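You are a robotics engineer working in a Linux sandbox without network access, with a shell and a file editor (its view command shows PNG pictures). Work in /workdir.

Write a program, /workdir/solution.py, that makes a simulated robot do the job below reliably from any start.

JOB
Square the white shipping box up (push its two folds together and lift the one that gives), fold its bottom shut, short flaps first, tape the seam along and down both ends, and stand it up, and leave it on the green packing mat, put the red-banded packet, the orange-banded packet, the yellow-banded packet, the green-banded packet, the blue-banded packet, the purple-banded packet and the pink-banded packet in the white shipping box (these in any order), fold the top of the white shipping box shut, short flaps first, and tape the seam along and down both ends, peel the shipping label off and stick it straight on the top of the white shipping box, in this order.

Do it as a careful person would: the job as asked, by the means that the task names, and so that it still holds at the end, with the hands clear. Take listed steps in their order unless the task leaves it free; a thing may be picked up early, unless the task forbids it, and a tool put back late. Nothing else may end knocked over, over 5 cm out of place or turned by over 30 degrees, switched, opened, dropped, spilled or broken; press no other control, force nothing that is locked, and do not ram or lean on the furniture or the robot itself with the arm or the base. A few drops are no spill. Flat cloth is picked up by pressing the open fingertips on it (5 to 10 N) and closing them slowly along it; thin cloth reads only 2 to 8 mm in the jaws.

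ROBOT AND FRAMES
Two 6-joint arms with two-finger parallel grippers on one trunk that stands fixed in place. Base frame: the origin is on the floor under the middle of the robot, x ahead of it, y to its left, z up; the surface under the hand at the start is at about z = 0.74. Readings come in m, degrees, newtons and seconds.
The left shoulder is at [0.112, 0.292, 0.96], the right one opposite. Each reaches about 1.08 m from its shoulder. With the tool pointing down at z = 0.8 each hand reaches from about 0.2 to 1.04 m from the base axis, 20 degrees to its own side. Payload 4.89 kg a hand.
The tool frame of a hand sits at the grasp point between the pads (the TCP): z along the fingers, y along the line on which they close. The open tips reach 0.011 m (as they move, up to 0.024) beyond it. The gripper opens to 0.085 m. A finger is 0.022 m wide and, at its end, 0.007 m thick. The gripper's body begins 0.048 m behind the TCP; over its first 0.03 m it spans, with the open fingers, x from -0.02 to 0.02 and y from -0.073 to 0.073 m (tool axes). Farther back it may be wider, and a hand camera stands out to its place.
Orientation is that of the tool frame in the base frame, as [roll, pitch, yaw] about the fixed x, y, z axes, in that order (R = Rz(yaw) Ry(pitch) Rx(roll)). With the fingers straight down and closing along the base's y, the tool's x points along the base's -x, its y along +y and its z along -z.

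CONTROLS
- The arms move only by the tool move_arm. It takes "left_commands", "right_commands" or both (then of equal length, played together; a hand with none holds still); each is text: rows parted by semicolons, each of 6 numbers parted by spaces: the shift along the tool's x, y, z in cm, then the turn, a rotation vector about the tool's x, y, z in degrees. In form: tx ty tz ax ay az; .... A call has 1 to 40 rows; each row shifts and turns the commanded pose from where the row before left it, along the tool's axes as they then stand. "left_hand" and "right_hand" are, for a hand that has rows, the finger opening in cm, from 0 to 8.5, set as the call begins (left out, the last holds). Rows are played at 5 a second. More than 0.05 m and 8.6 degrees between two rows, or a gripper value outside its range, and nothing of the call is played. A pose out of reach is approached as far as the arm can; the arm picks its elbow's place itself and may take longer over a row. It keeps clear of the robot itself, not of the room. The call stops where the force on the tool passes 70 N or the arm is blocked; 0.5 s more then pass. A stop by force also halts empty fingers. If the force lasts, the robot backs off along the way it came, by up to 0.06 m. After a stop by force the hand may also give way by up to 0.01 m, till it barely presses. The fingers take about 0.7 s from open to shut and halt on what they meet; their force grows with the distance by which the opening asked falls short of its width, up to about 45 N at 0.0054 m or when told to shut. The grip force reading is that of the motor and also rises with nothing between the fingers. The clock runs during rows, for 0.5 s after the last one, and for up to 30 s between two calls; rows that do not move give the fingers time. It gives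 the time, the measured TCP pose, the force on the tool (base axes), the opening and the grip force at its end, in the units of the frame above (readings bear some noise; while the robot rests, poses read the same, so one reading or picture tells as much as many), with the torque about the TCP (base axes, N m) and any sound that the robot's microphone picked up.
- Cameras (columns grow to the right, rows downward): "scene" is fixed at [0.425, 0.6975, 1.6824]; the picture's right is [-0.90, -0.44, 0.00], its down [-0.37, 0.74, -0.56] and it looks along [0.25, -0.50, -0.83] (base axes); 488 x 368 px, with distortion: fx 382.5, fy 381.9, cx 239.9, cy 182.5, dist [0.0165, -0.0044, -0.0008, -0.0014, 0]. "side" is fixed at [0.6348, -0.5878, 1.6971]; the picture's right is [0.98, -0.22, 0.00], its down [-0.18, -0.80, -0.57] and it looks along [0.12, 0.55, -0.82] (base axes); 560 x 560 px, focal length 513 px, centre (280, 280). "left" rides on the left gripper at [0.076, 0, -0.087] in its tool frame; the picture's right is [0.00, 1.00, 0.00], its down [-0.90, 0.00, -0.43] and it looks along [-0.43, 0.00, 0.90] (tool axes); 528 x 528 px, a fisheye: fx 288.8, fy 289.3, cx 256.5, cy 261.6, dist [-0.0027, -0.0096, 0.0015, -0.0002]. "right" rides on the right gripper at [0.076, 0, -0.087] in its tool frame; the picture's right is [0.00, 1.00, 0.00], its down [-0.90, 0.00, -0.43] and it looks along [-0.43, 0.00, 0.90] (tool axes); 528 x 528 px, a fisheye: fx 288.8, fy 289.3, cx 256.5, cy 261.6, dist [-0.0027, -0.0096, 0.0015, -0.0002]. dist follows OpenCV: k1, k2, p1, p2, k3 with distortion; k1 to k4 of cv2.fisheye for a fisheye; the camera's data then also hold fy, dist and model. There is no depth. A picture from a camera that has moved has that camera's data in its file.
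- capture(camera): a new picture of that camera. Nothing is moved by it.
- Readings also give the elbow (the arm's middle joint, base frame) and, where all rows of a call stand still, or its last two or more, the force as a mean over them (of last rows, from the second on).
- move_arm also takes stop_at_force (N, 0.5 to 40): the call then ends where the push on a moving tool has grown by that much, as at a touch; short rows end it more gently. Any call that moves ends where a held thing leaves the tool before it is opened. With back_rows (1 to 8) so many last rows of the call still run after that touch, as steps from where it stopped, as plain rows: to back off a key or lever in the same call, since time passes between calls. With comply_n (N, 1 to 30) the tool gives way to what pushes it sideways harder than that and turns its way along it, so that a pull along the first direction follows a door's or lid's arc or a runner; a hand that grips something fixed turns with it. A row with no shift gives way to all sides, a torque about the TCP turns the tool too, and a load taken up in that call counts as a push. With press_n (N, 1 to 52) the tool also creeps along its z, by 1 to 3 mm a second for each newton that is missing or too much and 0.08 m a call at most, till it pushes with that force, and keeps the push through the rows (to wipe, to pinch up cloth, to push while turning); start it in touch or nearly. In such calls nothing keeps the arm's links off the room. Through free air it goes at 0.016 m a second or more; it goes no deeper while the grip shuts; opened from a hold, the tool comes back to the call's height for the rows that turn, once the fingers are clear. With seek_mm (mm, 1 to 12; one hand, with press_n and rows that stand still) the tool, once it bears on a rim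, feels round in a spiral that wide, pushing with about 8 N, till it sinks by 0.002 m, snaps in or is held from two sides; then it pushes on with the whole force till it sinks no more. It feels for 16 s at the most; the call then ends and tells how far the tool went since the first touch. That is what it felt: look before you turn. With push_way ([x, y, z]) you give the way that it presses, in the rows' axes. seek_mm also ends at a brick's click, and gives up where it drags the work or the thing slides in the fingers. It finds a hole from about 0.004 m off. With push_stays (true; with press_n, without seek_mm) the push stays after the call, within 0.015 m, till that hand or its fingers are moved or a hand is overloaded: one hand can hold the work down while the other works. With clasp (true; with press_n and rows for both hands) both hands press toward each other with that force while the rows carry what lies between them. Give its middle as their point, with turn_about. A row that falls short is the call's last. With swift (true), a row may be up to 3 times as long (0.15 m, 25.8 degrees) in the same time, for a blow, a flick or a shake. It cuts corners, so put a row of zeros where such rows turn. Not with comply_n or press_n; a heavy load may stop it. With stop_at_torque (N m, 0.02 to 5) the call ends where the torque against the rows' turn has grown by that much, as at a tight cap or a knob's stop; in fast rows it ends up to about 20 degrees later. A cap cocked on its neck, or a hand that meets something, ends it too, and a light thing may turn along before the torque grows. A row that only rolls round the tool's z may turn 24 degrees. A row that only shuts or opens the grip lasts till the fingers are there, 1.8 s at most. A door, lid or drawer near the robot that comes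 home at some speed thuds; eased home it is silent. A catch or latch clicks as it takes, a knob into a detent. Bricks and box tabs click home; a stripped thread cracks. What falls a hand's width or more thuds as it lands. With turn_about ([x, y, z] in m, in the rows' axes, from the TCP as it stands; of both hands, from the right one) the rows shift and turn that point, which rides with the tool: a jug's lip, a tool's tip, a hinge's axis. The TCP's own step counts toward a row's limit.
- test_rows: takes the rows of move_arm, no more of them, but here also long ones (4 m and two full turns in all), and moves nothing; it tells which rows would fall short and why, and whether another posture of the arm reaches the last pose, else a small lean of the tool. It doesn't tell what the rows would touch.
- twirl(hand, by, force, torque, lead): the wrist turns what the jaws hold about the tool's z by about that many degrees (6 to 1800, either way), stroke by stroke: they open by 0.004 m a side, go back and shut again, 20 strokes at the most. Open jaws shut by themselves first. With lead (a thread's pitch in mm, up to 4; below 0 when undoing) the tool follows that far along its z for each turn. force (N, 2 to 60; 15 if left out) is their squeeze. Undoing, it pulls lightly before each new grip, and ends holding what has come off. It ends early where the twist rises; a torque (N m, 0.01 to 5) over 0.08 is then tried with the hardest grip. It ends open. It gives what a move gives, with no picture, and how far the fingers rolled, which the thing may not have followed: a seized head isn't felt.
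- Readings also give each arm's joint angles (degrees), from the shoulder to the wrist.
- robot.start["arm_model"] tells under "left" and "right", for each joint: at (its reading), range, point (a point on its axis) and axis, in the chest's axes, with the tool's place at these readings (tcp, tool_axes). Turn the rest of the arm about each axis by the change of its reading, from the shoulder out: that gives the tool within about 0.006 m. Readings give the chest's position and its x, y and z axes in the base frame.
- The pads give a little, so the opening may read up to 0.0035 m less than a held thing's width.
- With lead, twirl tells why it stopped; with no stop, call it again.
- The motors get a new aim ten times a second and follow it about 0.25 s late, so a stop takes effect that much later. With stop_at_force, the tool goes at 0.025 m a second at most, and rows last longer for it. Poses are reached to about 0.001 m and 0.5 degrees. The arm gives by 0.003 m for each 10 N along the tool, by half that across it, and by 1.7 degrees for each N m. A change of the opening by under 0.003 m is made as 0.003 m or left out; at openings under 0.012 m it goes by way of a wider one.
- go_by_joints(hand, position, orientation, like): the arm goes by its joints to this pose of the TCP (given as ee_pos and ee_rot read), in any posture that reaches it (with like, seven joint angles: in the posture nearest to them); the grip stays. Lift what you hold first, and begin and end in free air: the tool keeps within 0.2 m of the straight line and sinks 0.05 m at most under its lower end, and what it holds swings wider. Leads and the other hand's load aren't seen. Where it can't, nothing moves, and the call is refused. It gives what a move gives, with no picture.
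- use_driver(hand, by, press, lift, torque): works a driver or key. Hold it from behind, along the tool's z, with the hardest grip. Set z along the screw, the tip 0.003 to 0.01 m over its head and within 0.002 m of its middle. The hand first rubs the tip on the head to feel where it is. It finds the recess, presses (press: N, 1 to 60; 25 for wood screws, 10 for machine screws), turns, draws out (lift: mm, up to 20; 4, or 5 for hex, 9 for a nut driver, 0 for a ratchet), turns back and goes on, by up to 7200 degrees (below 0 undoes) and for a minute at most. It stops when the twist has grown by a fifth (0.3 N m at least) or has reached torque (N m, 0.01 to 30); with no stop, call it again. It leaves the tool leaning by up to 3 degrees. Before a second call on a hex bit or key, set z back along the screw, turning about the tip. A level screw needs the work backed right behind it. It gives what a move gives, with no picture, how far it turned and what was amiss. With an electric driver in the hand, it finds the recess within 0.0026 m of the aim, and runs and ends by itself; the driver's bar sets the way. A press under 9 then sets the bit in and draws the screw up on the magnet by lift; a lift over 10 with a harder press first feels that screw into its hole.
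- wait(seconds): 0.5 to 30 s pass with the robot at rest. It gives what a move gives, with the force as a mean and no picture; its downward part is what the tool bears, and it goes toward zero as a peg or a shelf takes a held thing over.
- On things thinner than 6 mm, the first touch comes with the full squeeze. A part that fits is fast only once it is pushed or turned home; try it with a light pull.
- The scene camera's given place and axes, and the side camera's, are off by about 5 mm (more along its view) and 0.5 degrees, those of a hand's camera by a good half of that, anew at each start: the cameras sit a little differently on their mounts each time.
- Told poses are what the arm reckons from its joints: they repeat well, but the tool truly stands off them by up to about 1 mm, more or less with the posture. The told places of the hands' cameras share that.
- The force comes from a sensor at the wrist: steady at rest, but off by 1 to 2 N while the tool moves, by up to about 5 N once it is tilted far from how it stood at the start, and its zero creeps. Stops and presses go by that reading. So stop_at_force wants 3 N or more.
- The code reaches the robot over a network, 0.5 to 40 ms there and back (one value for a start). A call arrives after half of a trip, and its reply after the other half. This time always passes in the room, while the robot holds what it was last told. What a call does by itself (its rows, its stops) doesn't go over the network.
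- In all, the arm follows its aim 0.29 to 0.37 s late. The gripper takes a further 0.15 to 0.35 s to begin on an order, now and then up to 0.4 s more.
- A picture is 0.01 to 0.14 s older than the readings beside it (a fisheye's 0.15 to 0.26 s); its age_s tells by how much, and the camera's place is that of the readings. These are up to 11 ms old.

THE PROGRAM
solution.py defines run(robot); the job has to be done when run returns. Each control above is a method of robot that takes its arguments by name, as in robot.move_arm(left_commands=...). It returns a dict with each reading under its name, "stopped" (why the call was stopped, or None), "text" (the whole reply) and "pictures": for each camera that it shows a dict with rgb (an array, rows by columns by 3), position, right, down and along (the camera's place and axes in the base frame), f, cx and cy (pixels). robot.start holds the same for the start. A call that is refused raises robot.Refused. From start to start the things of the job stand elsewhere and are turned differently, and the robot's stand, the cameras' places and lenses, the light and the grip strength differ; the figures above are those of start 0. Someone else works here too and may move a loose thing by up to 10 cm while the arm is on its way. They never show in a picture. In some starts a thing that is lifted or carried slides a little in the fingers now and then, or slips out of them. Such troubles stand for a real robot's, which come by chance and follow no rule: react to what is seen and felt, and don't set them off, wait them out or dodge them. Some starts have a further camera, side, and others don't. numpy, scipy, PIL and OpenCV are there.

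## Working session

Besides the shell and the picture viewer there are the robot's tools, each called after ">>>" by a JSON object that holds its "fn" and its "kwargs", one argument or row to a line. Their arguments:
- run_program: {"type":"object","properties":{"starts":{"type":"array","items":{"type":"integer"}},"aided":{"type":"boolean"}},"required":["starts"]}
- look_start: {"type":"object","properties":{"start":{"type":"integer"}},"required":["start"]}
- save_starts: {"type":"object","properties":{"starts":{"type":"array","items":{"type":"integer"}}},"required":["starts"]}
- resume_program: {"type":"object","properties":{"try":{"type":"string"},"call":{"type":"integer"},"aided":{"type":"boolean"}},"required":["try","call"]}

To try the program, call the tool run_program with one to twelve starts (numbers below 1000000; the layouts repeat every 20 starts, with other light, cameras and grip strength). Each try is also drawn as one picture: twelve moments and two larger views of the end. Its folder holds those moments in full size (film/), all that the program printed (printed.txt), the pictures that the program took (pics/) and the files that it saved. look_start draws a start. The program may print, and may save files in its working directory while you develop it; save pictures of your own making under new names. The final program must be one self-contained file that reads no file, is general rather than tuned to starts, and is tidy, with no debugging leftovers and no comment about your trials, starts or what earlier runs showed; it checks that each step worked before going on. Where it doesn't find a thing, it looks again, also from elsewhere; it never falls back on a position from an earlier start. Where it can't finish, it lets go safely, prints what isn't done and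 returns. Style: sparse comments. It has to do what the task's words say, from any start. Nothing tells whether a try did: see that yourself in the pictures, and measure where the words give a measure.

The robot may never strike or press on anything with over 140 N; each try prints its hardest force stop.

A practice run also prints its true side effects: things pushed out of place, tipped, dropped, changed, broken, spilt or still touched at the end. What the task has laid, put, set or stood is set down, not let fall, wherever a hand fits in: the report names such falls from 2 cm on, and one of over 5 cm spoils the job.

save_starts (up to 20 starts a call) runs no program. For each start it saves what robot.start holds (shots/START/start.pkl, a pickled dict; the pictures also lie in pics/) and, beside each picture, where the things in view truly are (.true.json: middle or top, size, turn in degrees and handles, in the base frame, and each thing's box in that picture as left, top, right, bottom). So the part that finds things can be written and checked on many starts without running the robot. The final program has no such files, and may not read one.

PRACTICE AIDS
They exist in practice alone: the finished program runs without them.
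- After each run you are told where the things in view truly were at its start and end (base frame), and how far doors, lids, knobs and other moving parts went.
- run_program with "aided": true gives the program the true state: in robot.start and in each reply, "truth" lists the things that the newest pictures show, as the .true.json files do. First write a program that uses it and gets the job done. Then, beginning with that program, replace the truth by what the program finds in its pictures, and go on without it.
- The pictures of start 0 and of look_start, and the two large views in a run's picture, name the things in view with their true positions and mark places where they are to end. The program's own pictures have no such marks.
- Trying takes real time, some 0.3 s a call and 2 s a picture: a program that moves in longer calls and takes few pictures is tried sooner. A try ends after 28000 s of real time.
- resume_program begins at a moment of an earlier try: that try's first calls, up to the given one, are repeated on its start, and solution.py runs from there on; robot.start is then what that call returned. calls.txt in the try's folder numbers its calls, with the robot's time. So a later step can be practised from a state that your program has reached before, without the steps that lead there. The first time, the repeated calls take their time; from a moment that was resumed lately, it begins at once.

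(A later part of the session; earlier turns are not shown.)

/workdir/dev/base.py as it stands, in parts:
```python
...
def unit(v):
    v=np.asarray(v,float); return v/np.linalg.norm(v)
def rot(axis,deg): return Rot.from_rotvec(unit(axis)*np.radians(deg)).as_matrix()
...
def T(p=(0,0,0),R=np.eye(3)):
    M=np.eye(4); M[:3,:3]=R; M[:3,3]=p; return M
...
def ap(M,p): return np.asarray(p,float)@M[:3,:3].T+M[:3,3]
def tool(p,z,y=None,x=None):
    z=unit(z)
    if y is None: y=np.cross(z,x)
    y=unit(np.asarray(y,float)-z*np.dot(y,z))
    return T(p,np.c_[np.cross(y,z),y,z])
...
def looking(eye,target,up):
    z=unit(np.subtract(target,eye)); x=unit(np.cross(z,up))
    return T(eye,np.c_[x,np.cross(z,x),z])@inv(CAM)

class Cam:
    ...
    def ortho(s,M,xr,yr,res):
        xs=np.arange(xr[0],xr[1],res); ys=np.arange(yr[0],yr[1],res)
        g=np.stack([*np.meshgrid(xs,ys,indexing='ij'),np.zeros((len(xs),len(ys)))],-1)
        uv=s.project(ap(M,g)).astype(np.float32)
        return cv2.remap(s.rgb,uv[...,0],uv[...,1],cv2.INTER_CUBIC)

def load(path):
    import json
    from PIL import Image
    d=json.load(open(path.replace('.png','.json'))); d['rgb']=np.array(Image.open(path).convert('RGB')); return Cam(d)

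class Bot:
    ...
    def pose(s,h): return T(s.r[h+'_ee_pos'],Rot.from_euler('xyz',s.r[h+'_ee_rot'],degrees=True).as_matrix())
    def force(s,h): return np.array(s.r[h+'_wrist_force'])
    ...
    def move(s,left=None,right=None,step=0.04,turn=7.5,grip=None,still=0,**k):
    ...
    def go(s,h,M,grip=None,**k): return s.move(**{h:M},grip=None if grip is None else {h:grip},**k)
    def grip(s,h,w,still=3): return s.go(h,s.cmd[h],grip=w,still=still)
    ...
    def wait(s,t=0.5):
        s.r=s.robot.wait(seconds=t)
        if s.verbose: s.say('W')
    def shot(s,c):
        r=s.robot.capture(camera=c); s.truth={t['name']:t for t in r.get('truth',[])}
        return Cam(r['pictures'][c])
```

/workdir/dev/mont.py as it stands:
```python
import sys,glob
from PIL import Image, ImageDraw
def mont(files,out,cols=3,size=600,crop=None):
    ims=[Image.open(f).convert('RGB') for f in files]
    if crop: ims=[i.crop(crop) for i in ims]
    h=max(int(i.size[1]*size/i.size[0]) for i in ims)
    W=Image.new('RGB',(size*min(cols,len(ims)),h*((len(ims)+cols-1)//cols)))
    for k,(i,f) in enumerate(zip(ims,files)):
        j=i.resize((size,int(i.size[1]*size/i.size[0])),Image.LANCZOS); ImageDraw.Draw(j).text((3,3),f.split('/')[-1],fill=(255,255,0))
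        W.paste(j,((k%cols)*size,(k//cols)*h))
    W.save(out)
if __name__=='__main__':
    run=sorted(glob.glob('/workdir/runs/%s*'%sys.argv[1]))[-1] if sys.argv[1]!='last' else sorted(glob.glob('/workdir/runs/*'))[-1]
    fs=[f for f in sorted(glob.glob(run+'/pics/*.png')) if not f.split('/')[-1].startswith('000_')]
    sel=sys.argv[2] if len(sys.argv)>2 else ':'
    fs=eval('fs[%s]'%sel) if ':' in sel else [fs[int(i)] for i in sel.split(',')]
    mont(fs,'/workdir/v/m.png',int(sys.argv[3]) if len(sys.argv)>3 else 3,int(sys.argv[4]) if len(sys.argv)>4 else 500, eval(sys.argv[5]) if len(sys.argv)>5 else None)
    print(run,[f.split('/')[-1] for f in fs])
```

View /workdir/v/m.png

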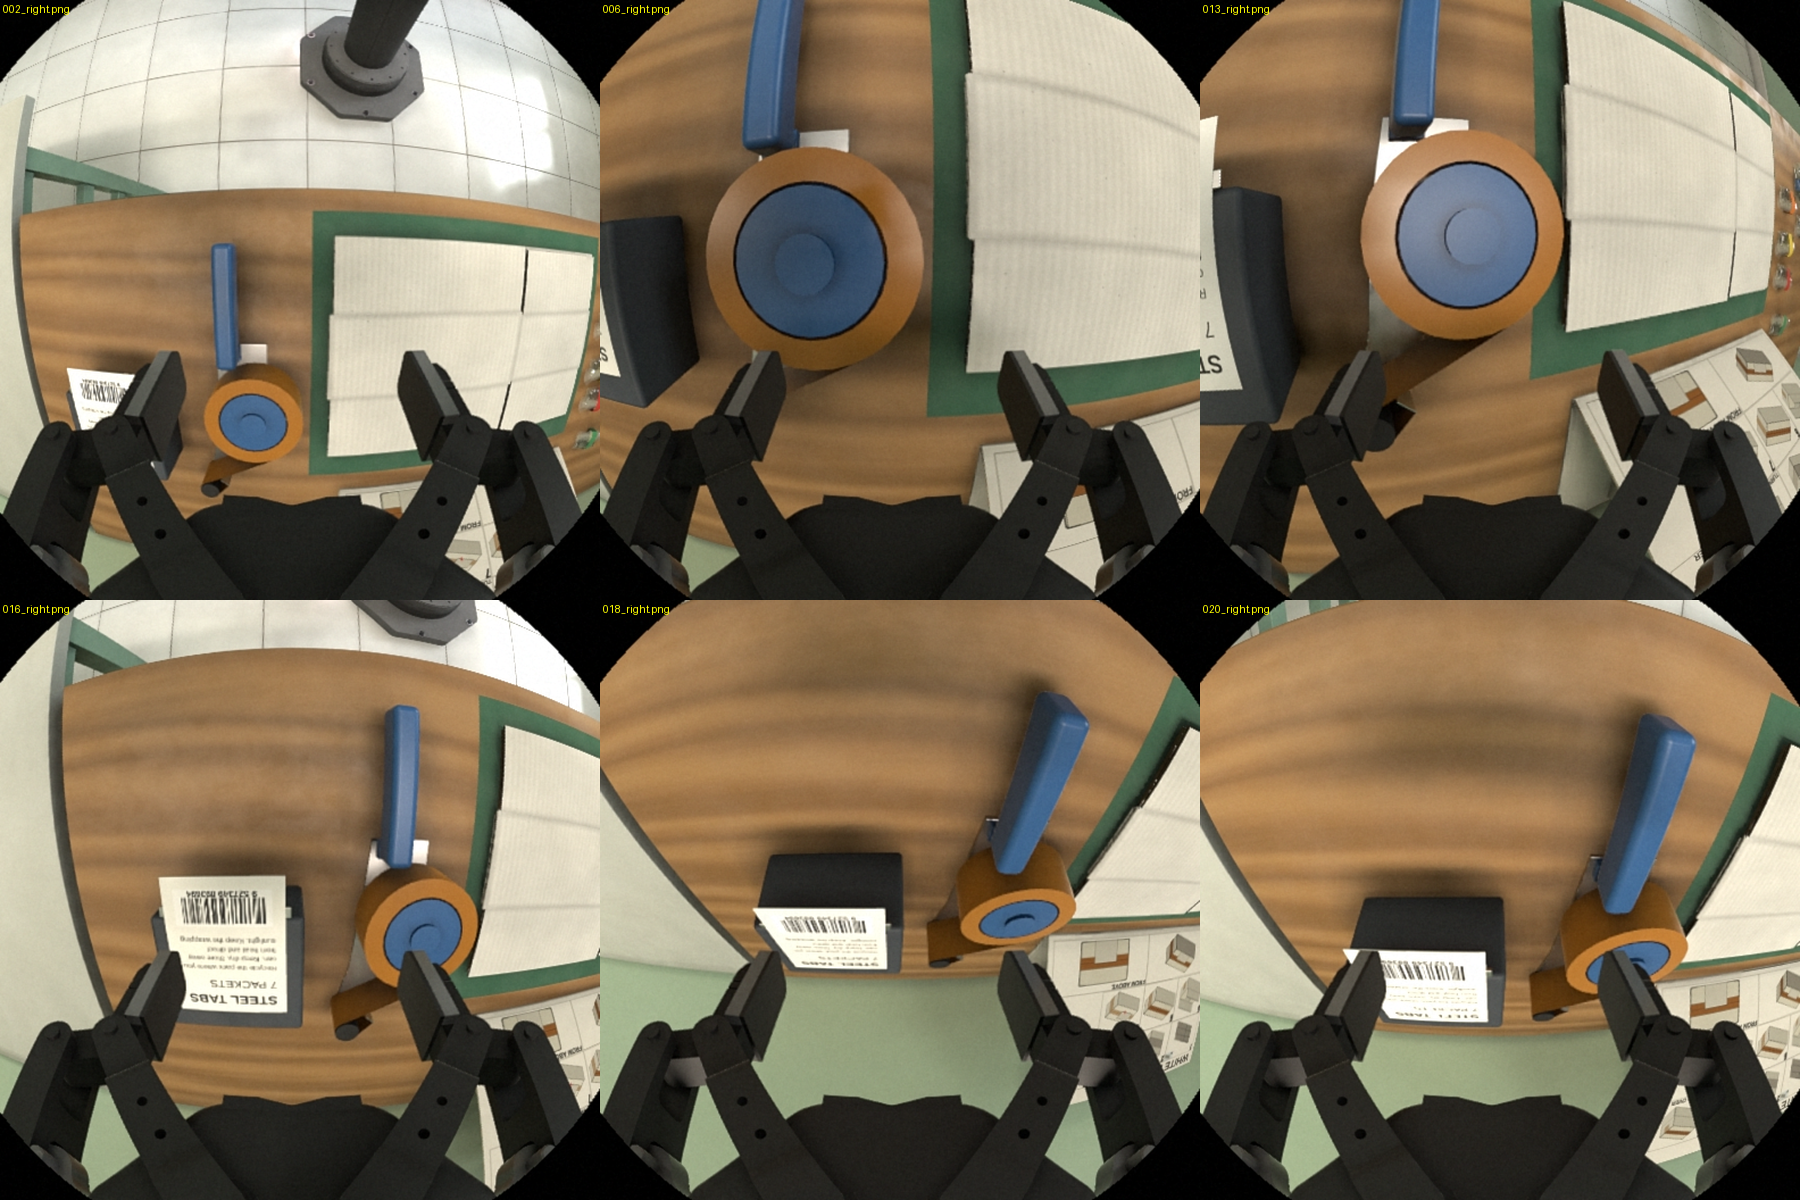

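```bash
cd /workdir; cat > dev/kin.py <<'E'
from base import *
class Kin:
    def __init__(s,m,chest):
        keep=[0,1,3,4,5,6]
        s.at=np.array(m['at'])[keep]; s.lim=np.array(m['range'])[keep]
        s.pt=np.array(m['point'])[keep]+chest; s.ax=np.array([unit(m['axis'][i]) for i in keep])
        s.M=T(np.array(m['tcp'])+chest,Rot.from_matrix(np.array(m['tool_axes']).T).as_matrix())
        s.K=[np.array([[0,-a[2],a[1]],[a[2],0,-a[0]],[-a[1],a[0],0]]) for a in s.ax]
    def fk(s,q,full=False):
        A=np.eye(4); P=[];W=[]
        for i,t in enumerate(np.radians(q-s.at)):
            P.append(A[:3,:3]@s.pt[i]+A[:3,3]); W.append(A[:3,:3]@s.ax[i])
            R=np.eye(3)+np.sin(t)*s.K[i]+(1-np.cos(t))*s.K[i]@s.K[i]
            A=A@T(s.pt[i]-R@s.pt[i],R)
        return (A@s.M,np.array(P),np.array(W)) if full else A@s.M
    def ik(s,M,q,it=30):
        q=np.array(q,float)
        for _ in range(it):
            A,P,W=s.fk(q,True)
            e=np.r_[M[:3,3]-A[:3,3],0.3*cv2.Rodrigues(M[:3,:3]@A[:3,:3].T)[0].ravel()]
            if np.abs(e).max()<1e-4: return q,True
            J=np.r_[np.cross(W,A[:3,3]-P).T,0.3*W.T]
            d=J.T@np.linalg.solve(J@J.T+1e-5*np.eye(6),e)
            q+=np.degrees(d)*min(1,0.4/np.abs(d).max())
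        return q,False
    def margin(s,q): return np.minimum(q-s.lim[:,0],s.lim[:,1]-q)
def kins(start): return {h:Kin(start['arm_model'][h],np.array(start['chest position'])) for h in('left','right')}
def q_of(r,h): return np.array(r[h+'_joint angles'])[[0,1,3,4,5,6]]
E
cat > solution.py <<'E'
import sys; sys.path.insert(0,'/workdir/dev')
from base import *
from kin import *
import time
def run(robot):
    b=Bot(robot); t0=time.time()
    def look(eye,t,up,h='left'):
        b.go(h,looking(eye,t,up)); b.shot(h)
    H=np.array([0.67,-0.277,0.769])
    G=tool(H,-Z,Y)
    b.go('right',T([0,0,0.1])@G,grip=0.06)
    b.go('right',G); b.grip('right',0,still=6); b.shot('right')
    b.go('right',T([0,0,0.15])@G); b.wait(1); b.shot('right')
    print(b.truth.get('blue tape gun'))
    G2=tool([0.50,-0.2,0.90],-Z,rot(Z,60)@Y)
    b.go('right',G2); b.wait(1)
    head=ap(G2,[-0.23,-0.005,0]); print(head)
    look(head+[0,0.0,0.22],head,[-1,0,0]); print(b.truth.get('blue tape gun'))
    look(head+[-0.01,0.02,0.15],head+[0.02,0,0],[-1,0,0])
    look(head+[-0.12,0.06,0.11],head+[0,0,-0.02],[-1,0,-1])
    look(head+[-0.0,0.13,0.11],head+[0.02,0,0.0],[-1,0,0])
    look(head+[0.09,0.07,0.13],head+[0.02,0,0.0],[-1,0,0])
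    b.shot('side')
E
```

```text
(no output)
```

>>> {"fn": "run_program", "kwargs": {
  "starts": [0],
  "aided": true
}}

```text
start 0: the program ran to its end; ended at 24 s after 20 calls; force stops 0; side effects: pc gun is still touched; picture: runs/004_start0/film.png
truly, at the start (base frame, m): white shipping box middle [0.74, 0.135, 0.742], turned -90.0 degrees; green packing mat top [0.748, 0.05, 0.74], turned 90.0 degrees; red-banded packet middle [0.609, 0.363, 0.75], turned -157.0 degrees; white shipping box inside top [0.695, 0.135, 0.828], turned -90.0 degrees; orange-banded packet middle [0.72, 0.345, 0.75], turned -92.0 degrees; yellow-banded packet middle [0.846, 0.328, 0.75], turned 8.0 degrees; green-banded packet middle [0.919, 0.456, 0.75], turned 60.0 degrees; blue-banded packet middle [0.605, 0.477, 0.75], turned -121.0 degrees; purple-banded packet middle [0.745, 0.571, 0.75], turned -177.0 degrees; pink-banded packet middle [0.802, 0.459, 0.75], turned -40.0 degrees; shipping label middle [0.798, -0.415, 0.815], turned -90.0 degrees; white shipping box back bottom flap middle [0.646, -0.035, 0.752], turned to 0.0 degrees (shut 90.0, open 0.0); white shipping box right bottom flap middle [0.65, -0.08, 0.745], turned to -0.0 degrees (shut 90.0, open 0.0); white shipping box front bottom flap middle [0.646, 0.135, 0.742], turned to 0.0 degrees (shut 90.0, open 0.0); white shipping box back wall middle [0.74, -0.035, 0.752], turned to 178.0 degrees (shut 90.0, open 0.0); white shipping box right wall middle [0.74, -0.08, 0.745], turned to 2.0 degrees (shut 90.0, open 0.0)
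truly, at the end (base frame, m): white shipping box middle [0.74, 0.135, 0.742], turned -90.0 degrees; green packing mat top [0.748, 0.05, 0.74], turned 90.0 degrees; red-banded packet middle [0.609, 0.363, 0.75], turned -157.0 degrees; white shipping box inside top [0.695, 0.135, 0.828], turned -90.0 degrees; orange-banded packet middle [0.72, 0.345, 0.75], turned -92.0 degrees; yellow-banded packet middle [0.846, 0.328, 0.75], turned 8.0 degrees; green-banded packet middle [0.919, 0.456, 0.75], turned 60.0 degrees; blue-banded packet middle [0.605, 0.477, 0.75], turned -121.0 degrees; purple-banded packet middle [0.745, 0.571, 0.75], turned -177.0 degrees; pink-banded packet middle [0.802, 0.459, 0.75], turned -40.0 degrees; shipping label middle [0.798, -0.415, 0.815], turned -90.0 degrees; blue tape gun middle [0.532, -0.11, 0.899], turned 60.0 degrees; white shipping box back bottom flap middle [0.646, -0.035, 0.752], turned to 0.0 degrees (shut 90.0, open 0.0); white shipping box back wall middle [0.74, -0.035, 0.752], turned to 178.0 degrees (shut 90.0, open 0.0); white shipping box right bottom flap middle [0.65, -0.08, 0.745], turned to -0.0 degrees (shut 90.0, open 0.0); white shipping box right wall middle [0.74, -0.08, 0.745], turned to 2.0 degrees (shut 90.0, open 0.0)
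truly, parts that move: white shipping box back bottom flap turns from 90 (shut) to 0 (open) degrees: 0 at the start, 0 to 0 on the way, 0 at the end; white shipping box right bottom flap turns from 90 (shut) to 0 (open) degrees: -0 at the start, -0 to -0 on the way, -0 at the end; white shipping box front bottom flap turns from 90 (shut) to 0 (open) degrees: 0 at the start, 0 to 0 on the way, 0 at the end; white shipping box back wall turns from 90 (shut) to 0 (open) degrees: 178 at the start, 178 to 178 on the way, 178 at the end; white shipping box right wall turns from 90 (shut) to 0 (open) degrees: 2 at the start, 2 to 2 on the way, 2 at the end
.4, 0.1, 0.1] M[-0.02, -0.05, 0.0] w85.3 | R [0.6697, -0.2765, 0.7693] [180.0, -0.2, -180.0] F[1.6, 0.0, 0.2] M[0.07, 0.33, -0.06] w22.0 
 t=8.3 | L [0.454, 0.4362, 1.007] [-180.0, 0.0, -180.0] F[-0.1, 0.0, 0.0] M[-0.01, -0.01, 0.0] w85.3 | R [0.6689, -0.2767, 0.9193] [-179.9, -0.9, -180.0] F[0.2, -0.6, -5.0] M[0.0, 0.53, -0.01] w22.0 
W t=9.8 | L [0.454, 0.4363, 1.007] [-180.0, 0.0, -180.0] F[-0.3, -0.2, -0.2] M[0.02, -0.05, 0.01] w85.3 | R [0.6693, -0.2771, 0.9196] [180.0, -0.2, 180.0] F[-0.2, -0.2, -4.4] M[-0.05, 0.48, -0.01] w22.0 
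{'name': 'blue tape gun', 'centre': [0.763, -0.26, 0.919], 'size': [0.307, 0.125, 0.058], 'yaw': 0.0, 'tilt': 0, 'foot_top_z': [0.89, 0.948], 'handles': [[0.67, -0.277, 0.919]]}
 t=12.2 | L [0.4539, 0.4363, 1.0071] [-180.0, 0.0, -180.0] F[0.3, -0.3, 0.0] M[0.02, 0.03, 0.0] w85.3 | R [0.4992, -0.1999, 0.8998] [-179.3, -0.4, -120.1] F[0.7, -0.4, -4.3] M[-0.39, 0.3, 0.0] w22.0 
W t=13.8 | L [0.454, 0.4363, 1.007] [-180.0, 0.0, -180.0] F[0.3, -0.5, -0.2] M[0.06, 0.04, 0.01] w85.3 | R [0.5001, -0.2001, 0.8997] [-179.8, -0.2, -120.1] F[0.9, -0.3, -4.9] M[-0.43, 0.31, -0.01] w22.0 
[ 0.61933013 -0.00331416  0.9       ]
 t=17.3 | L [0.6508, -0.0035, 1.0086] [179.9, -25.5, -179.8] F[-0.9, 0.1, -1.2] M[0.02, -0.01, -0.02] w85.3 | R [0.5001, -0.2006, 0.8995] [179.8, -0.1, -120.1] F[0.5, -1.1, -4.1] M[-0.3, 0.25, 0.0] w22.0 
{'name': 'blue tape gun', 'centre': [0.532, -0.111, 0.899], 'size': [0.307, 0.125, 0.058], 'yaw': 60.0, 'tilt': 0, 'foot_top_z': [0.87, 0.928], 'handles': [[0.5, -0.2, 0.899]]}
 t=18.4 | L [0.6618, 0.0029, 0.9481] [-172.4, -14.2, 178.1] F[0.6, 0.1, -0.6] M[0.0, 0.11, 0.01] w85.3 | R [0.5, -0.2002, 0.8995] [179.9, -0.1, -120.1] F[0.7, -1.6, -4.1] M[-0.23, 0.28, 0.01] w22.0 
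 t=20.2 | L [0.5938, 0.021, 0.9537] [-166.2, 18.5, 171.2] F[0.6, 0.5, -0.6] M[-0.15, 0.04, -0.04] w85.3 | R [0.4999, -0.1995, 0.9002] [179.8, -0.1, -120.1] F[0.2, -1.0, -4.5] M[-0.31, 0.21, 0.0] w22.0 
 t=22.4 | L [0.6641, 0.0457, 0.9417] [-128.6, -11.8, 165.4] F[1.3, 2.0, -3.7] M[-0.56, 0.27, -0.04] w85.3 | R [0.5, -0.1997, 0.9001] [179.8, -0.1, -120.1] F[0.3, -1.2, -4.3] M[-0.29, 0.22, 0.01] w22.0 
 t=24.4 | L [0.6879, 0.0155, 0.9296] [-139.0, -40.9, 150.9] F[0.2, 1.2, -2.8] M[-0.15, 0.35, 0.1] w85.3 | R [0.4998, -0.2002, 0.8997] [179.8, -0.1, -120.1] F[-0.3, -1.0, -3.9] M[-0.33, 0.14, 0.01] w22.0  left hand out of reach, approached as far as the arm can: row 6 (row 6: joint 3 at its end (1 is at the shoulder); short by 0.004 m and 3.0 degrees)
```

```bash
cd /workdir; python3 dev/mont.py last 2:8 3 600 "(90,90,430,430)"
```

```text
/workdir/runs/004_start0 ['014_left.png', '016_left.png', '018_left.png', '021_left.png', '023_left.png', '024_side.png']
```

View /workdir/v/m.png

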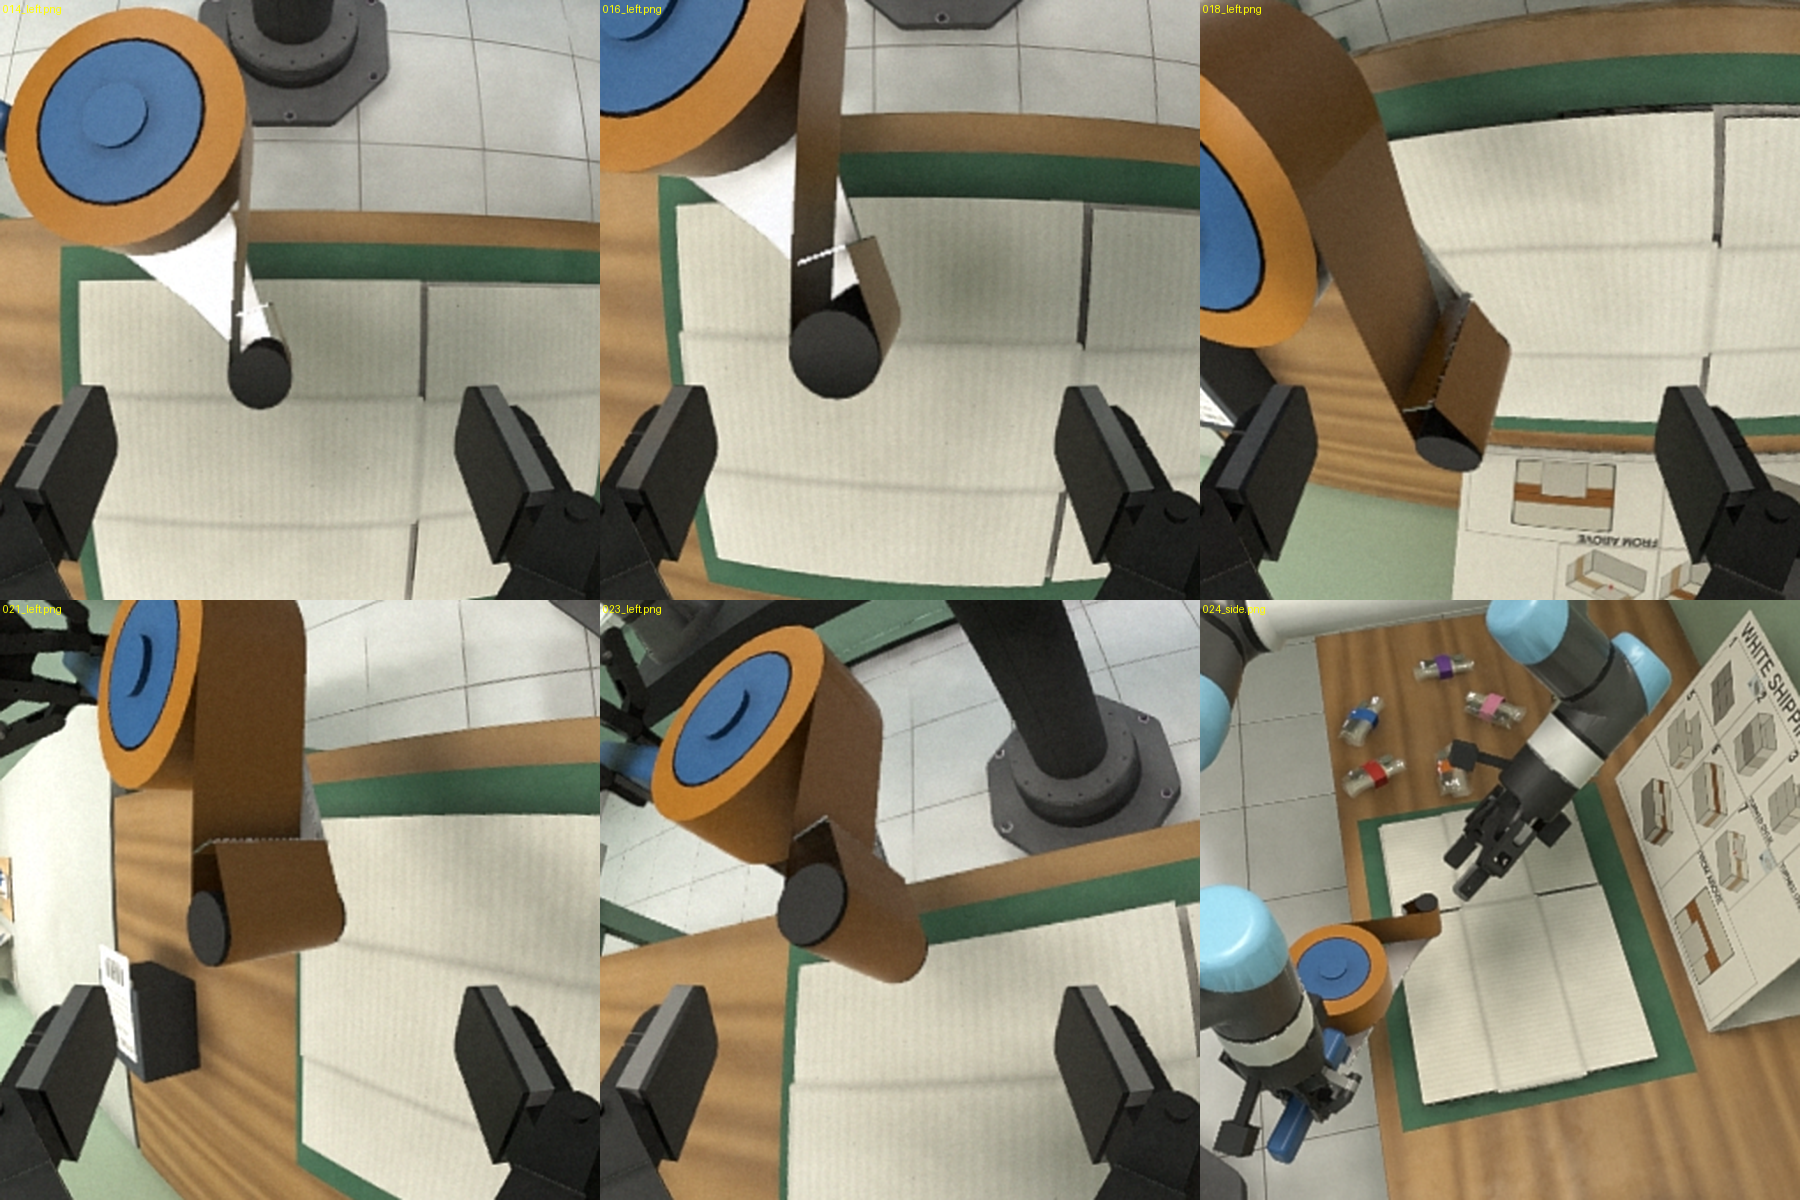

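```bash
cd /workdir; cat > dev/ortho.py <<'E'
from base import *
from PIL import Image, ImageDraw
def grid_img(cam,M,xr,yr,res,step=0.01,lab=2):
    im=Image.fromarray(cam.ortho(M,xr,yr,res)); d=ImageDraw.Draw(im,'RGBA')
    for k in range(int(np.ceil(xr[0]/step)),int(xr[1]/step)+1):
        v=(k*step-xr[0])/res; d.line([(0,v),(im.size[0],v)],fill=(0,255,255,110 if k%lab==0 else 40))
        if k%lab==0: d.text((1,v),'%d'%round(k*step*1000),fill=(255,0,0))
    for k in range(int(np.ceil(yr[0]/step)),int(yr[1]/step)+1):
        v=(k*step-yr[0])/res; d.line([(v,0),(v,im.size[1])],fill=(0,255,255,110 if k%lab==0 else 40))
        if k%lab==0: d.text((v,1),'%d'%round(k*step*1000),fill=(255,0,0))
    return im
def hcat(ims,out):
    W=Image.new('RGB',(sum(i.size[0] for i in ims),max(i.size[1] for i in ims))); x=0
    for i in ims: W.paste(i,(x,0)); x+=i.size[0]
    W.save(out)
E
cd dev; python3 - <<'E'
from ortho import *
G=T([0.5,-0.2,0.8997],rot(Z,59.9))
c=load('../runs/004_start0/pics/014_left.png'); c2=load('../runs/004_start0/pics/016_left.png')
ims=[grid_img(c,G@T([0,0,z]),(0.03,0.26),(-0.05,0.09),0.0003) for z in (0.024,-0.027)]
ims.append(grid_img(c2,G@T([0,0,0.024]),(0.18,0.26),(-0.04,0.03),0.00012))
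hcat(ims,'../v/a.png')
E
```

```text
(no output)
```

View /workdir/v/a.png

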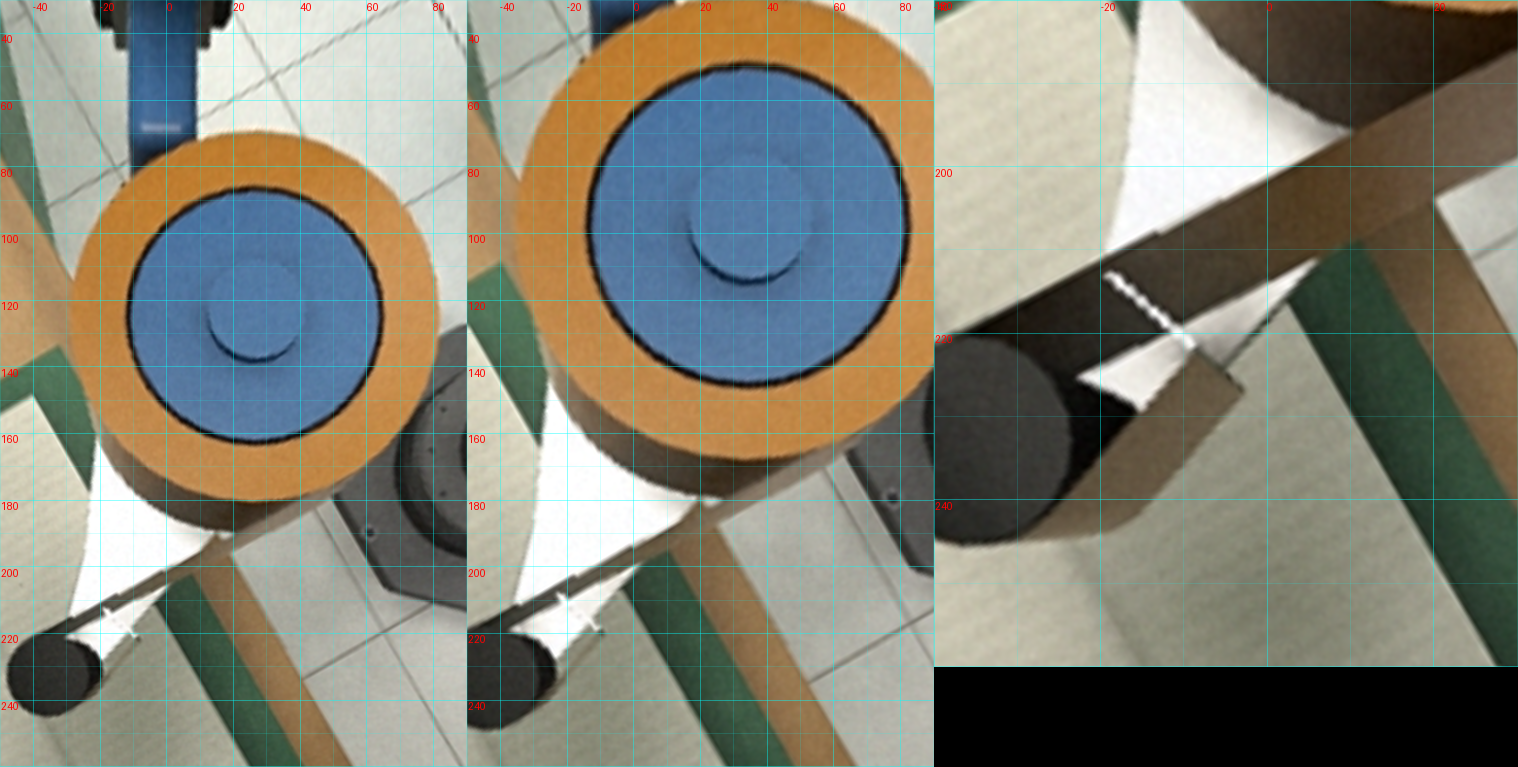

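```bash
cd /workdir
cat >> dev/base.py <<'E'

def tell(b,all=False):
    out=[]
    for t in b.r.get('truth',[]):
        n=t['name'].replace('white shipping box','').strip()
        if 'now' in t: out.append('%s=%.0f'%(''.join(w[0] for w in n.split()).upper(),t['now']))
        elif n=='': out.append('box %s yaw %s tilt %s size %s'%(t['centre'],t['yaw'],t['tilt'],t['size']))
        elif all or not any(w in n for w in('packet','mat','inside','label','gun')): out.append(str({k:v for k,v in t.items() if k!='box'}))
    print('    ',' '.join(out))
E
cat > solution.py <<'E'
import sys; sys.path.insert(0,'/workdir/dev')
from base import *
from kin import *
def run(robot):
    b=Bot(robot)
    x=0.74
    def tipL(p,a=30): 
        z=rot(X,-a)@-Z; return tool(np.array(p)-0.024*z,z,rot(X,-a)@Y)
    def tipR(p,a=0): 
        z=rot(X,a)@-Z; return tool(np.array(p)-0.024*z,z,rot(X,a)@Y)
    b.move(left=tipL([x,0.29,0.85],0),right=tipR([x,-0.18,0.85]),grip={'left':0,'right':0})
    b.move(left=tipL([x,0.28,0.76],0),right=tipR([x,-0.18,0.76]))
    b.go('left',tipL([x,0.28,0.735],0),stop_at_force=4,step=0.003); zl=b.pose('left')[2,3]-0.024
    b.go('right',tipR([x,-0.18,0.735],0),stop_at_force=4,step=0.003); zr=b.pose('right')[2,3]-0.024
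    b.wait(); print(zl,zr)
    b.move(left=tipL([x,0.28,zl+0.002],0),right=tipR([x,-0.18,zr+0.002]))
    for d in (0.004,0.007,0.009,0.011,0.013):
        b.move(left=tipL([x,0.28-d,zl+0.002],0),right=tipR([x,-0.18+d,zr+0.002]),still=2); tell(b)
        if abs(b.force('left')[1])>8: break
    y0=-0.18+d
    for a in (4,8,14,20,30):
        t=np.radians(a)
        b.go('right',tipR([x,y0+0.17*(1-np.cos(t)),zr+0.002+0.17*(np.sin(t)-0.035)]),still=2,step=0.005); tell(b)
    b.shot('side'); b.shot('scene'); b.wait(); tell(b)
E
```

```text
(no output)
```

>>> {"fn": "run_program", "kwargs": {
  "starts": [0],
  "aided": true
}}

```text
start 0: the program ran to its end; ended at 25 s after 17 calls; force stops 0; side effects: parcel left is still touched; parcel back is still touched; picture: runs/005_start0/film.png
truly, at the start (base frame, m): white shipping box middle [0.74, 0.135, 0.742], turned -90.0 degrees; green packing mat top [0.748, 0.05, 0.74], turned 90.0 degrees; red-banded packet middle [0.609, 0.363, 0.75], turned -157.0 degrees; white shipping box inside top [0.695, 0.135, 0.828], turned -90.0 degrees; orange-banded packet middle [0.72, 0.345, 0.75], turned -92.0 degrees; yellow-banded packet middle [0.846, 0.328, 0.75], turned 8.0 degrees; green-banded packet middle [0.919, 0.456, 0.75], turned 60.0 degrees; blue-banded packet middle [0.605, 0.477, 0.75], turned -121.0 degrees; purple-banded packet middle [0.745, 0.571, 0.75], turned -177.0 degrees; pink-banded packet middle [0.802, 0.459, 0.75], turned -40.0 degrees; shipping label middle [0.798, -0.415, 0.815], turned -90.0 degrees; white shipping box back bottom flap middle [0.646, -0.035, 0.752], turned to 0.0 degrees (shut 90.0, open 0.0); white shipping box right bottom flap middle [0.65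, -0.08, 0.745], turned to -0.0 degrees (shut 90.0, open 0.0); white shipping box front bottom flap middle [0.646, 0.135, 0.742], turned to 0.0 degrees (shut 90.0, open 0.0); white shipping box back wall middle [0.74, -0.035, 0.752], turned to 178.0 degrees (shut 90.0, open 0.0); white shipping box right wall middle [0.74, -0.08, 0.745], turned to 2.0 degrees (shut 90.0, open 0.0)
truly, at the end (base frame, m): green packing mat top [0.748, 0.05, 0.74], turned 90.0 degrees; red-banded packet middle [0.609, 0.363, 0.75], turned -157.0 degrees; white shipping box inside top [0.696, 0.162, 0.851], turned -90.0 degrees; orange-banded packet middle [0.72, 0.345, 0.75], turned -92.0 degrees; yellow-banded packet middle [0.846, 0.328, 0.75], turned 8.0 degrees; green-banded packet middle [0.919, 0.456, 0.75], turned 60.0 degrees; blue-banded packet middle [0.605, 0.477, 0.75], turned -121.0 degrees; purple-banded packet middle [0.745, 0.571, 0.75], turned -177.0 degrees; pink-banded packet middle [0.802, 0.459, 0.75], turned -40.0 degrees; shipping label middle [0.798, -0.415, 0.815], turned -90.0 degrees; white shipping box left wall middle [0.74, 0.192, 0.764], turned to 2.0 degrees (shut 90.0, open 0.0); white shipping box right wall middle [0.741, -0.065, 0.809], turned to 2.0 degrees (shut 90.0, open 0.0); white shipping box left top flap middle [0.83, 0.192, 0.764], turned to 0.0 degrees (shut 90.0, open 0.0); white shipping box left bottom flap middle [0.65, 0.192, 0.764], turned to 0.0 degrees (shut 90.0, open 0.0); blue tape gun middle [0.764, -0.26, 0.769], turned 0.0 degrees; white shipping box right bottom flap middle [0.651, -0.065, 0.809], turned to -0.0 degrees (shut 90.0, open 0.0)
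truly, parts that move: white shipping box back bottom flap turns from 90 (shut) to 0 (open) degrees: 0 at the start, 0 to 0 on the way, 0 at the end; white shipping box right bottom flap turns from 90 (shut) to 0 (open) degrees: -0 at the start, -0 to -0 on the way, -0 at the end; white shipping box front bottom flap turns from 90 (shut) to 0 (open) degrees: 0 at the start, 0 to 0 on the way, 0 at the end; white shipping box back wall turns from 90 (shut) to 0 (open) degrees: 178 at the start, 178 to 178 on the way, 178 at the end; white shipping box right wall turns from 90 (shut) to 0 (open) degrees: 2 at the start, 2 to 2 on the way, 2 at the end; white shipping box left wall turns from 90 (shut) to 0 (open) degrees: 2 at the start, 2 to 2 on the way, 2 at the end; white shipping box right top flap turns from 90 (shut) to 0 (open) degrees: -0 at the start, -0 to -0 on the way, -0 at the end; white shipping box left top flap turns from 90 (shut) to 0 (open) degrees: 0 at the start, 0 to 0 on the way, 0 at the end
0 | R [0.7397, -0.1764, 0.7658] [-180.0, -0.1, -179.9] F[0.2, -1.8, 1.0] M[0.16, 0.01, 0.0] w0.0 
     box [0.74, 0.136, 0.742] yaw -90.0 tilt 0 size [0.26, 0.101, 0.004] LW=2 RW=2 LBF=0 LTF=0
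 t=13.5 | L [0.7403, 0.2741, 0.7661] [179.8, 0.1, -179.9] F[-0.7, 3.4, 0.0] M[0.03, -0.05, -0.04] w0.0 | R [0.7404, -0.1741, 0.7658] [-179.9, -0.1, 180.0] F[-0.2, -4.5, 0.5] M[0.04, 0.01, -0.04] w0.0 
     box [0.74, 0.139, 0.742] yaw -90.0 tilt 0 size [0.26, 0.101, 0.004] LW=2 RW=2 LTF=0 LBF=0
 t=14.8 | L [0.7402, 0.2738, 0.7662] [179.5, 0.1, -179.8] F[-0.5, 8.6, -0.1] M[0.08, -0.07, -0.04] w0.0 | R [0.7404, -0.174, 0.7659] [-179.7, -0.1, 179.9] F[0.7, -9.0, 0.6] M[-0.03, 0.01, -0.08] w0.0 
     box [0.74, 0.139, 0.742] yaw -90.0 tilt 0 size [0.26, 0.101, 0.004] LW=2 RW=2 LTF=0 LBF=0
 t=16.3 | L [0.7401, 0.2738, 0.7663] [179.5, 0.1, -179.9] F[-0.5, 8.6, 0.2] M[0.09, -0.02, -0.04] w0.0 | R [0.7397, -0.1736, 0.7704] [-179.7, -0.2, 179.9] F[-0.4, -8.8, -0.9] M[0.0, -0.07, -0.08] w0.0 
     box [0.74, 0.139, 0.743] yaw -90.0 tilt 1 size [0.26, 0.101, 0.004] LW=2 RW=2 LTF=0 LBF=0
 t=18.0 | L [0.7401, 0.2741, 0.7663] [179.5, 0.1, -179.8] F[-0.8, 9.5, 0.6] M[0.1, -0.09, -0.03] w0.0 | R [0.7401, -0.1729, 0.7822] [-179.6, -0.2, 179.9] F[0.0, -9.5, -1.2] M[-0.06, 0.01, -0.07] w0.0 
     box [0.74, 0.139, 0.747] yaw -90.0 tilt 2 size [0.26, 0.101, 0.004] LW=2 RW=2 LTF=0 LBF=0
 t=19.9 | L [0.74, 0.2746, 0.7664] [179.4, 0.1, -179.8] F[-1.0, 10.8, 0.3] M[0.17, -0.09, -0.01] w0.0 | R [0.7403, -0.1707, 0.8002] [-179.5, -0.2, 179.8] F[0.3, -11.9, 0.0] M[-0.07, 0.07, -0.09] w0.0 
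     box [0.74, 0.14, 0.752] yaw -90.0 tilt 5 size [0.26, 0.101, 0.004] LW=2 RW=2 LTF=0 LBF=0
 t=21.8 | L [0.7401, 0.2759, 0.7665] [179.2, 0.1, -179.8] F[-1.1, 13.9, 0.9] M[0.2, -0.11, -0.04] w0.0 | R [0.7408, -0.1673, 0.818] [-179.4, -0.2, 179.7] F[0.7, -16.1, 1.5] M[-0.01, 0.1, -0.12] w0.0 
     box [0.74, 0.142, 0.757] yaw -90.0 tilt 7 size [0.26, 0.101, 0.004] LW=2 RW=2 LTF=0 LBF=0
 t=24.1 | L [0.74, 0.2794, 0.7666] [178.8, 0.0, -179.7] F[-1.1, 24.0, 0.8] M[0.37, 0.0, -0.04] w0.0 | R [0.741, -0.1584, 0.8465] [-179.0, -0.1, 179.4] F[0.5, -26.7, 3.6] M[-0.23, -0.01, -0.21] w0.0 
     box [0.74, 0.146, 0.766] yaw -90.0 tilt 11 size [0.26, 0.101, 0.004] LW=2 RW=2 LTF=0 LBF=0
W t=25.2 | L [0.74, 0.2795, 0.7667] [178.8, 0.0, -179.7] F[-0.6, 24.0, 0.6] M[0.39, 0.07, -0.02] w0.0 | R [0.741, -0.1584, 0.8465] [-179.0, -0.1, 179.4] F[0.4, -26.5, 3.6] M[-0.23, -0.02, -0.21] w0.0 
     LW=2 LTF=0 LBF=0 RBF=-0 RTF=-0
```

```bash
cd /workdir; head -8 runs/005_start0/printed.txt | cut -c1-260; cat > solution.py <<'E'
import sys; sys.path.insert(0,'/workdir/dev')
from base import *
from kin import *
def run(robot):
    b=Bot(robot); b.verbose=False
    x=0.74
    def edge(p,a,s):
        z=np.array([0,s*np.sin(np.radians(a)),-np.cos(np.radians(a))]); n=np.array([0,s*np.cos(np.radians(a)),np.sin(np.radians(a))])
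        return tool(np.array(p)-0.024*z-0.007*n,z,Y)
    def rep(tag):
        t={t['name'][19:]:t for t in b.r['truth']}
        print(tag,'L',b.r['left_ee_pos'][1:],b.r['left_wrist_force'][1:],'R',b.r['right_ee_pos'][1:],b.r['right_wrist_force'][1:],'RW',t['right wall']['now'],t['right wall']['centre'],'tilt',t['']['tilt'])
    b.move(left=edge([x,0.29,0.85],10,-1),right=edge([x,-0.18,0.85],10,1),grip={'left':0,'right':0})
    for hl,hr in((0.0035,0.010),):
        b.move(left=edge([x,0.275,0.74+hl],10,-1),right=edge([x,-0.175,0.74+hr],10,1),step=0.02)
        for d in np.arange(0.006,0.025,0.002):
            b.move(left=edge([x,0.275-d,0.74+hl],10,-1),right=edge([x,-0.175+d,0.74+hr],10,1),still=2); rep('%.3f'%d)
            if abs(b.force('left')[1])>45: break
        for dz in (0.003,0.006,0.01,0.015,0.02,0.03):
            b.move(right=edge([x,-0.175+d,0.74+hr+dz],10,1),still=2); rep('up %.3f'%dz)
E
```

```text
 t=2.7 | L [0.7401, 0.2892, 0.8732] [-180.0, 0.0, -179.9] F[-1.1, -0.1, -0.1] M[0.01, -0.14, -0.01] w0.0 | R [0.7401, -0.1795, 0.8736] [179.9, -0.2, -179.9] F[0.0, -0.1, -0.5] M[0.01, 0.0, -0.02] w0.0 
 t=4.0 | L [0.7407, 0.28, 0.7839] [-180.0, 0.1, -179.9] F[-0.4, -0.2, -0.4] M[0.03, -0.07, 0.01] w0.0 | R [0.7401, -0.1798, 0.7841] [-180.0, -0.2, -179.9] F[-0.4, -0.9, 0.4] M[0.13, -0.05, 0.0] w0.0 
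 t=6.5 | L [0.7402, 0.2797, 0.764] [-180.0, 0.1, -179.9] F[0.0, 0.4, 0.6] M[-0.05, -0.04, 0.0] w0.0 | R [0.7402, -0.1797, 0.7841] [-180.0, -0.1, -179.9] F[-0.2, -1.0, 0.7] M[0.16, -0.03, 0.0] w0.0 stopped in row 9 (left hand): the force on the tool changed by 
 t=8.9 | L [0.7402, 0.2797, 0.7641] [-180.0, 0.1, -179.9] F[-0.2, 0.1, 0.2] M[-0.02, -0.03, 0.0] w0.0 | R [0.74, -0.1794, 0.7635] [-180.0, -0.1, -179.9] F[0.1, -1.1, 0.5] M[0.17, 0.0, 0.0] w0.0 stopped in row 9 (right hand): the force on the tool changed by as
W t=10.0 | L [0.7402, 0.2796, 0.764] [-180.0, 0.1, -179.9] F[-0.3, 0.1, 0.1] M[-0.01, -0.06, 0.0] w0.0 | R [0.74, -0.1794, 0.7635] [-180.0, -0.1, -179.9] F[0.0, -0.8, -0.1] M[0.11, 0.02, 0.01] w0.0 
0.74 0.7394999999999999
 t=10.9 | L [0.7403, 0.2795, 0.7664] [-180.0, 0.1, -179.9] F[-0.4, 0.0, -0.4] M[0.0, -0.08, -0.01] w0.0 | R [0.7401, -0.1794, 0.7655] [-180.0, -0.1, -179.9] F[-0.5, -1.3, 0.7] M[0.17, -0.05, -0.02] w0.0 
 t=12.2 | L [0.7396, 0.2759, 0.7662] [-180.0, 0.1, -179.9] F[0.1, 0.0, -0.1] M[0.0, 0.03, -0.03] w0.0 | R [0.7397, -0.1764, 0.7658] [-180.0, -0.1, -179.9] F[0.2, -1.8, 1.0] M[0.16, 0.01, 0.0] w0.0 
```

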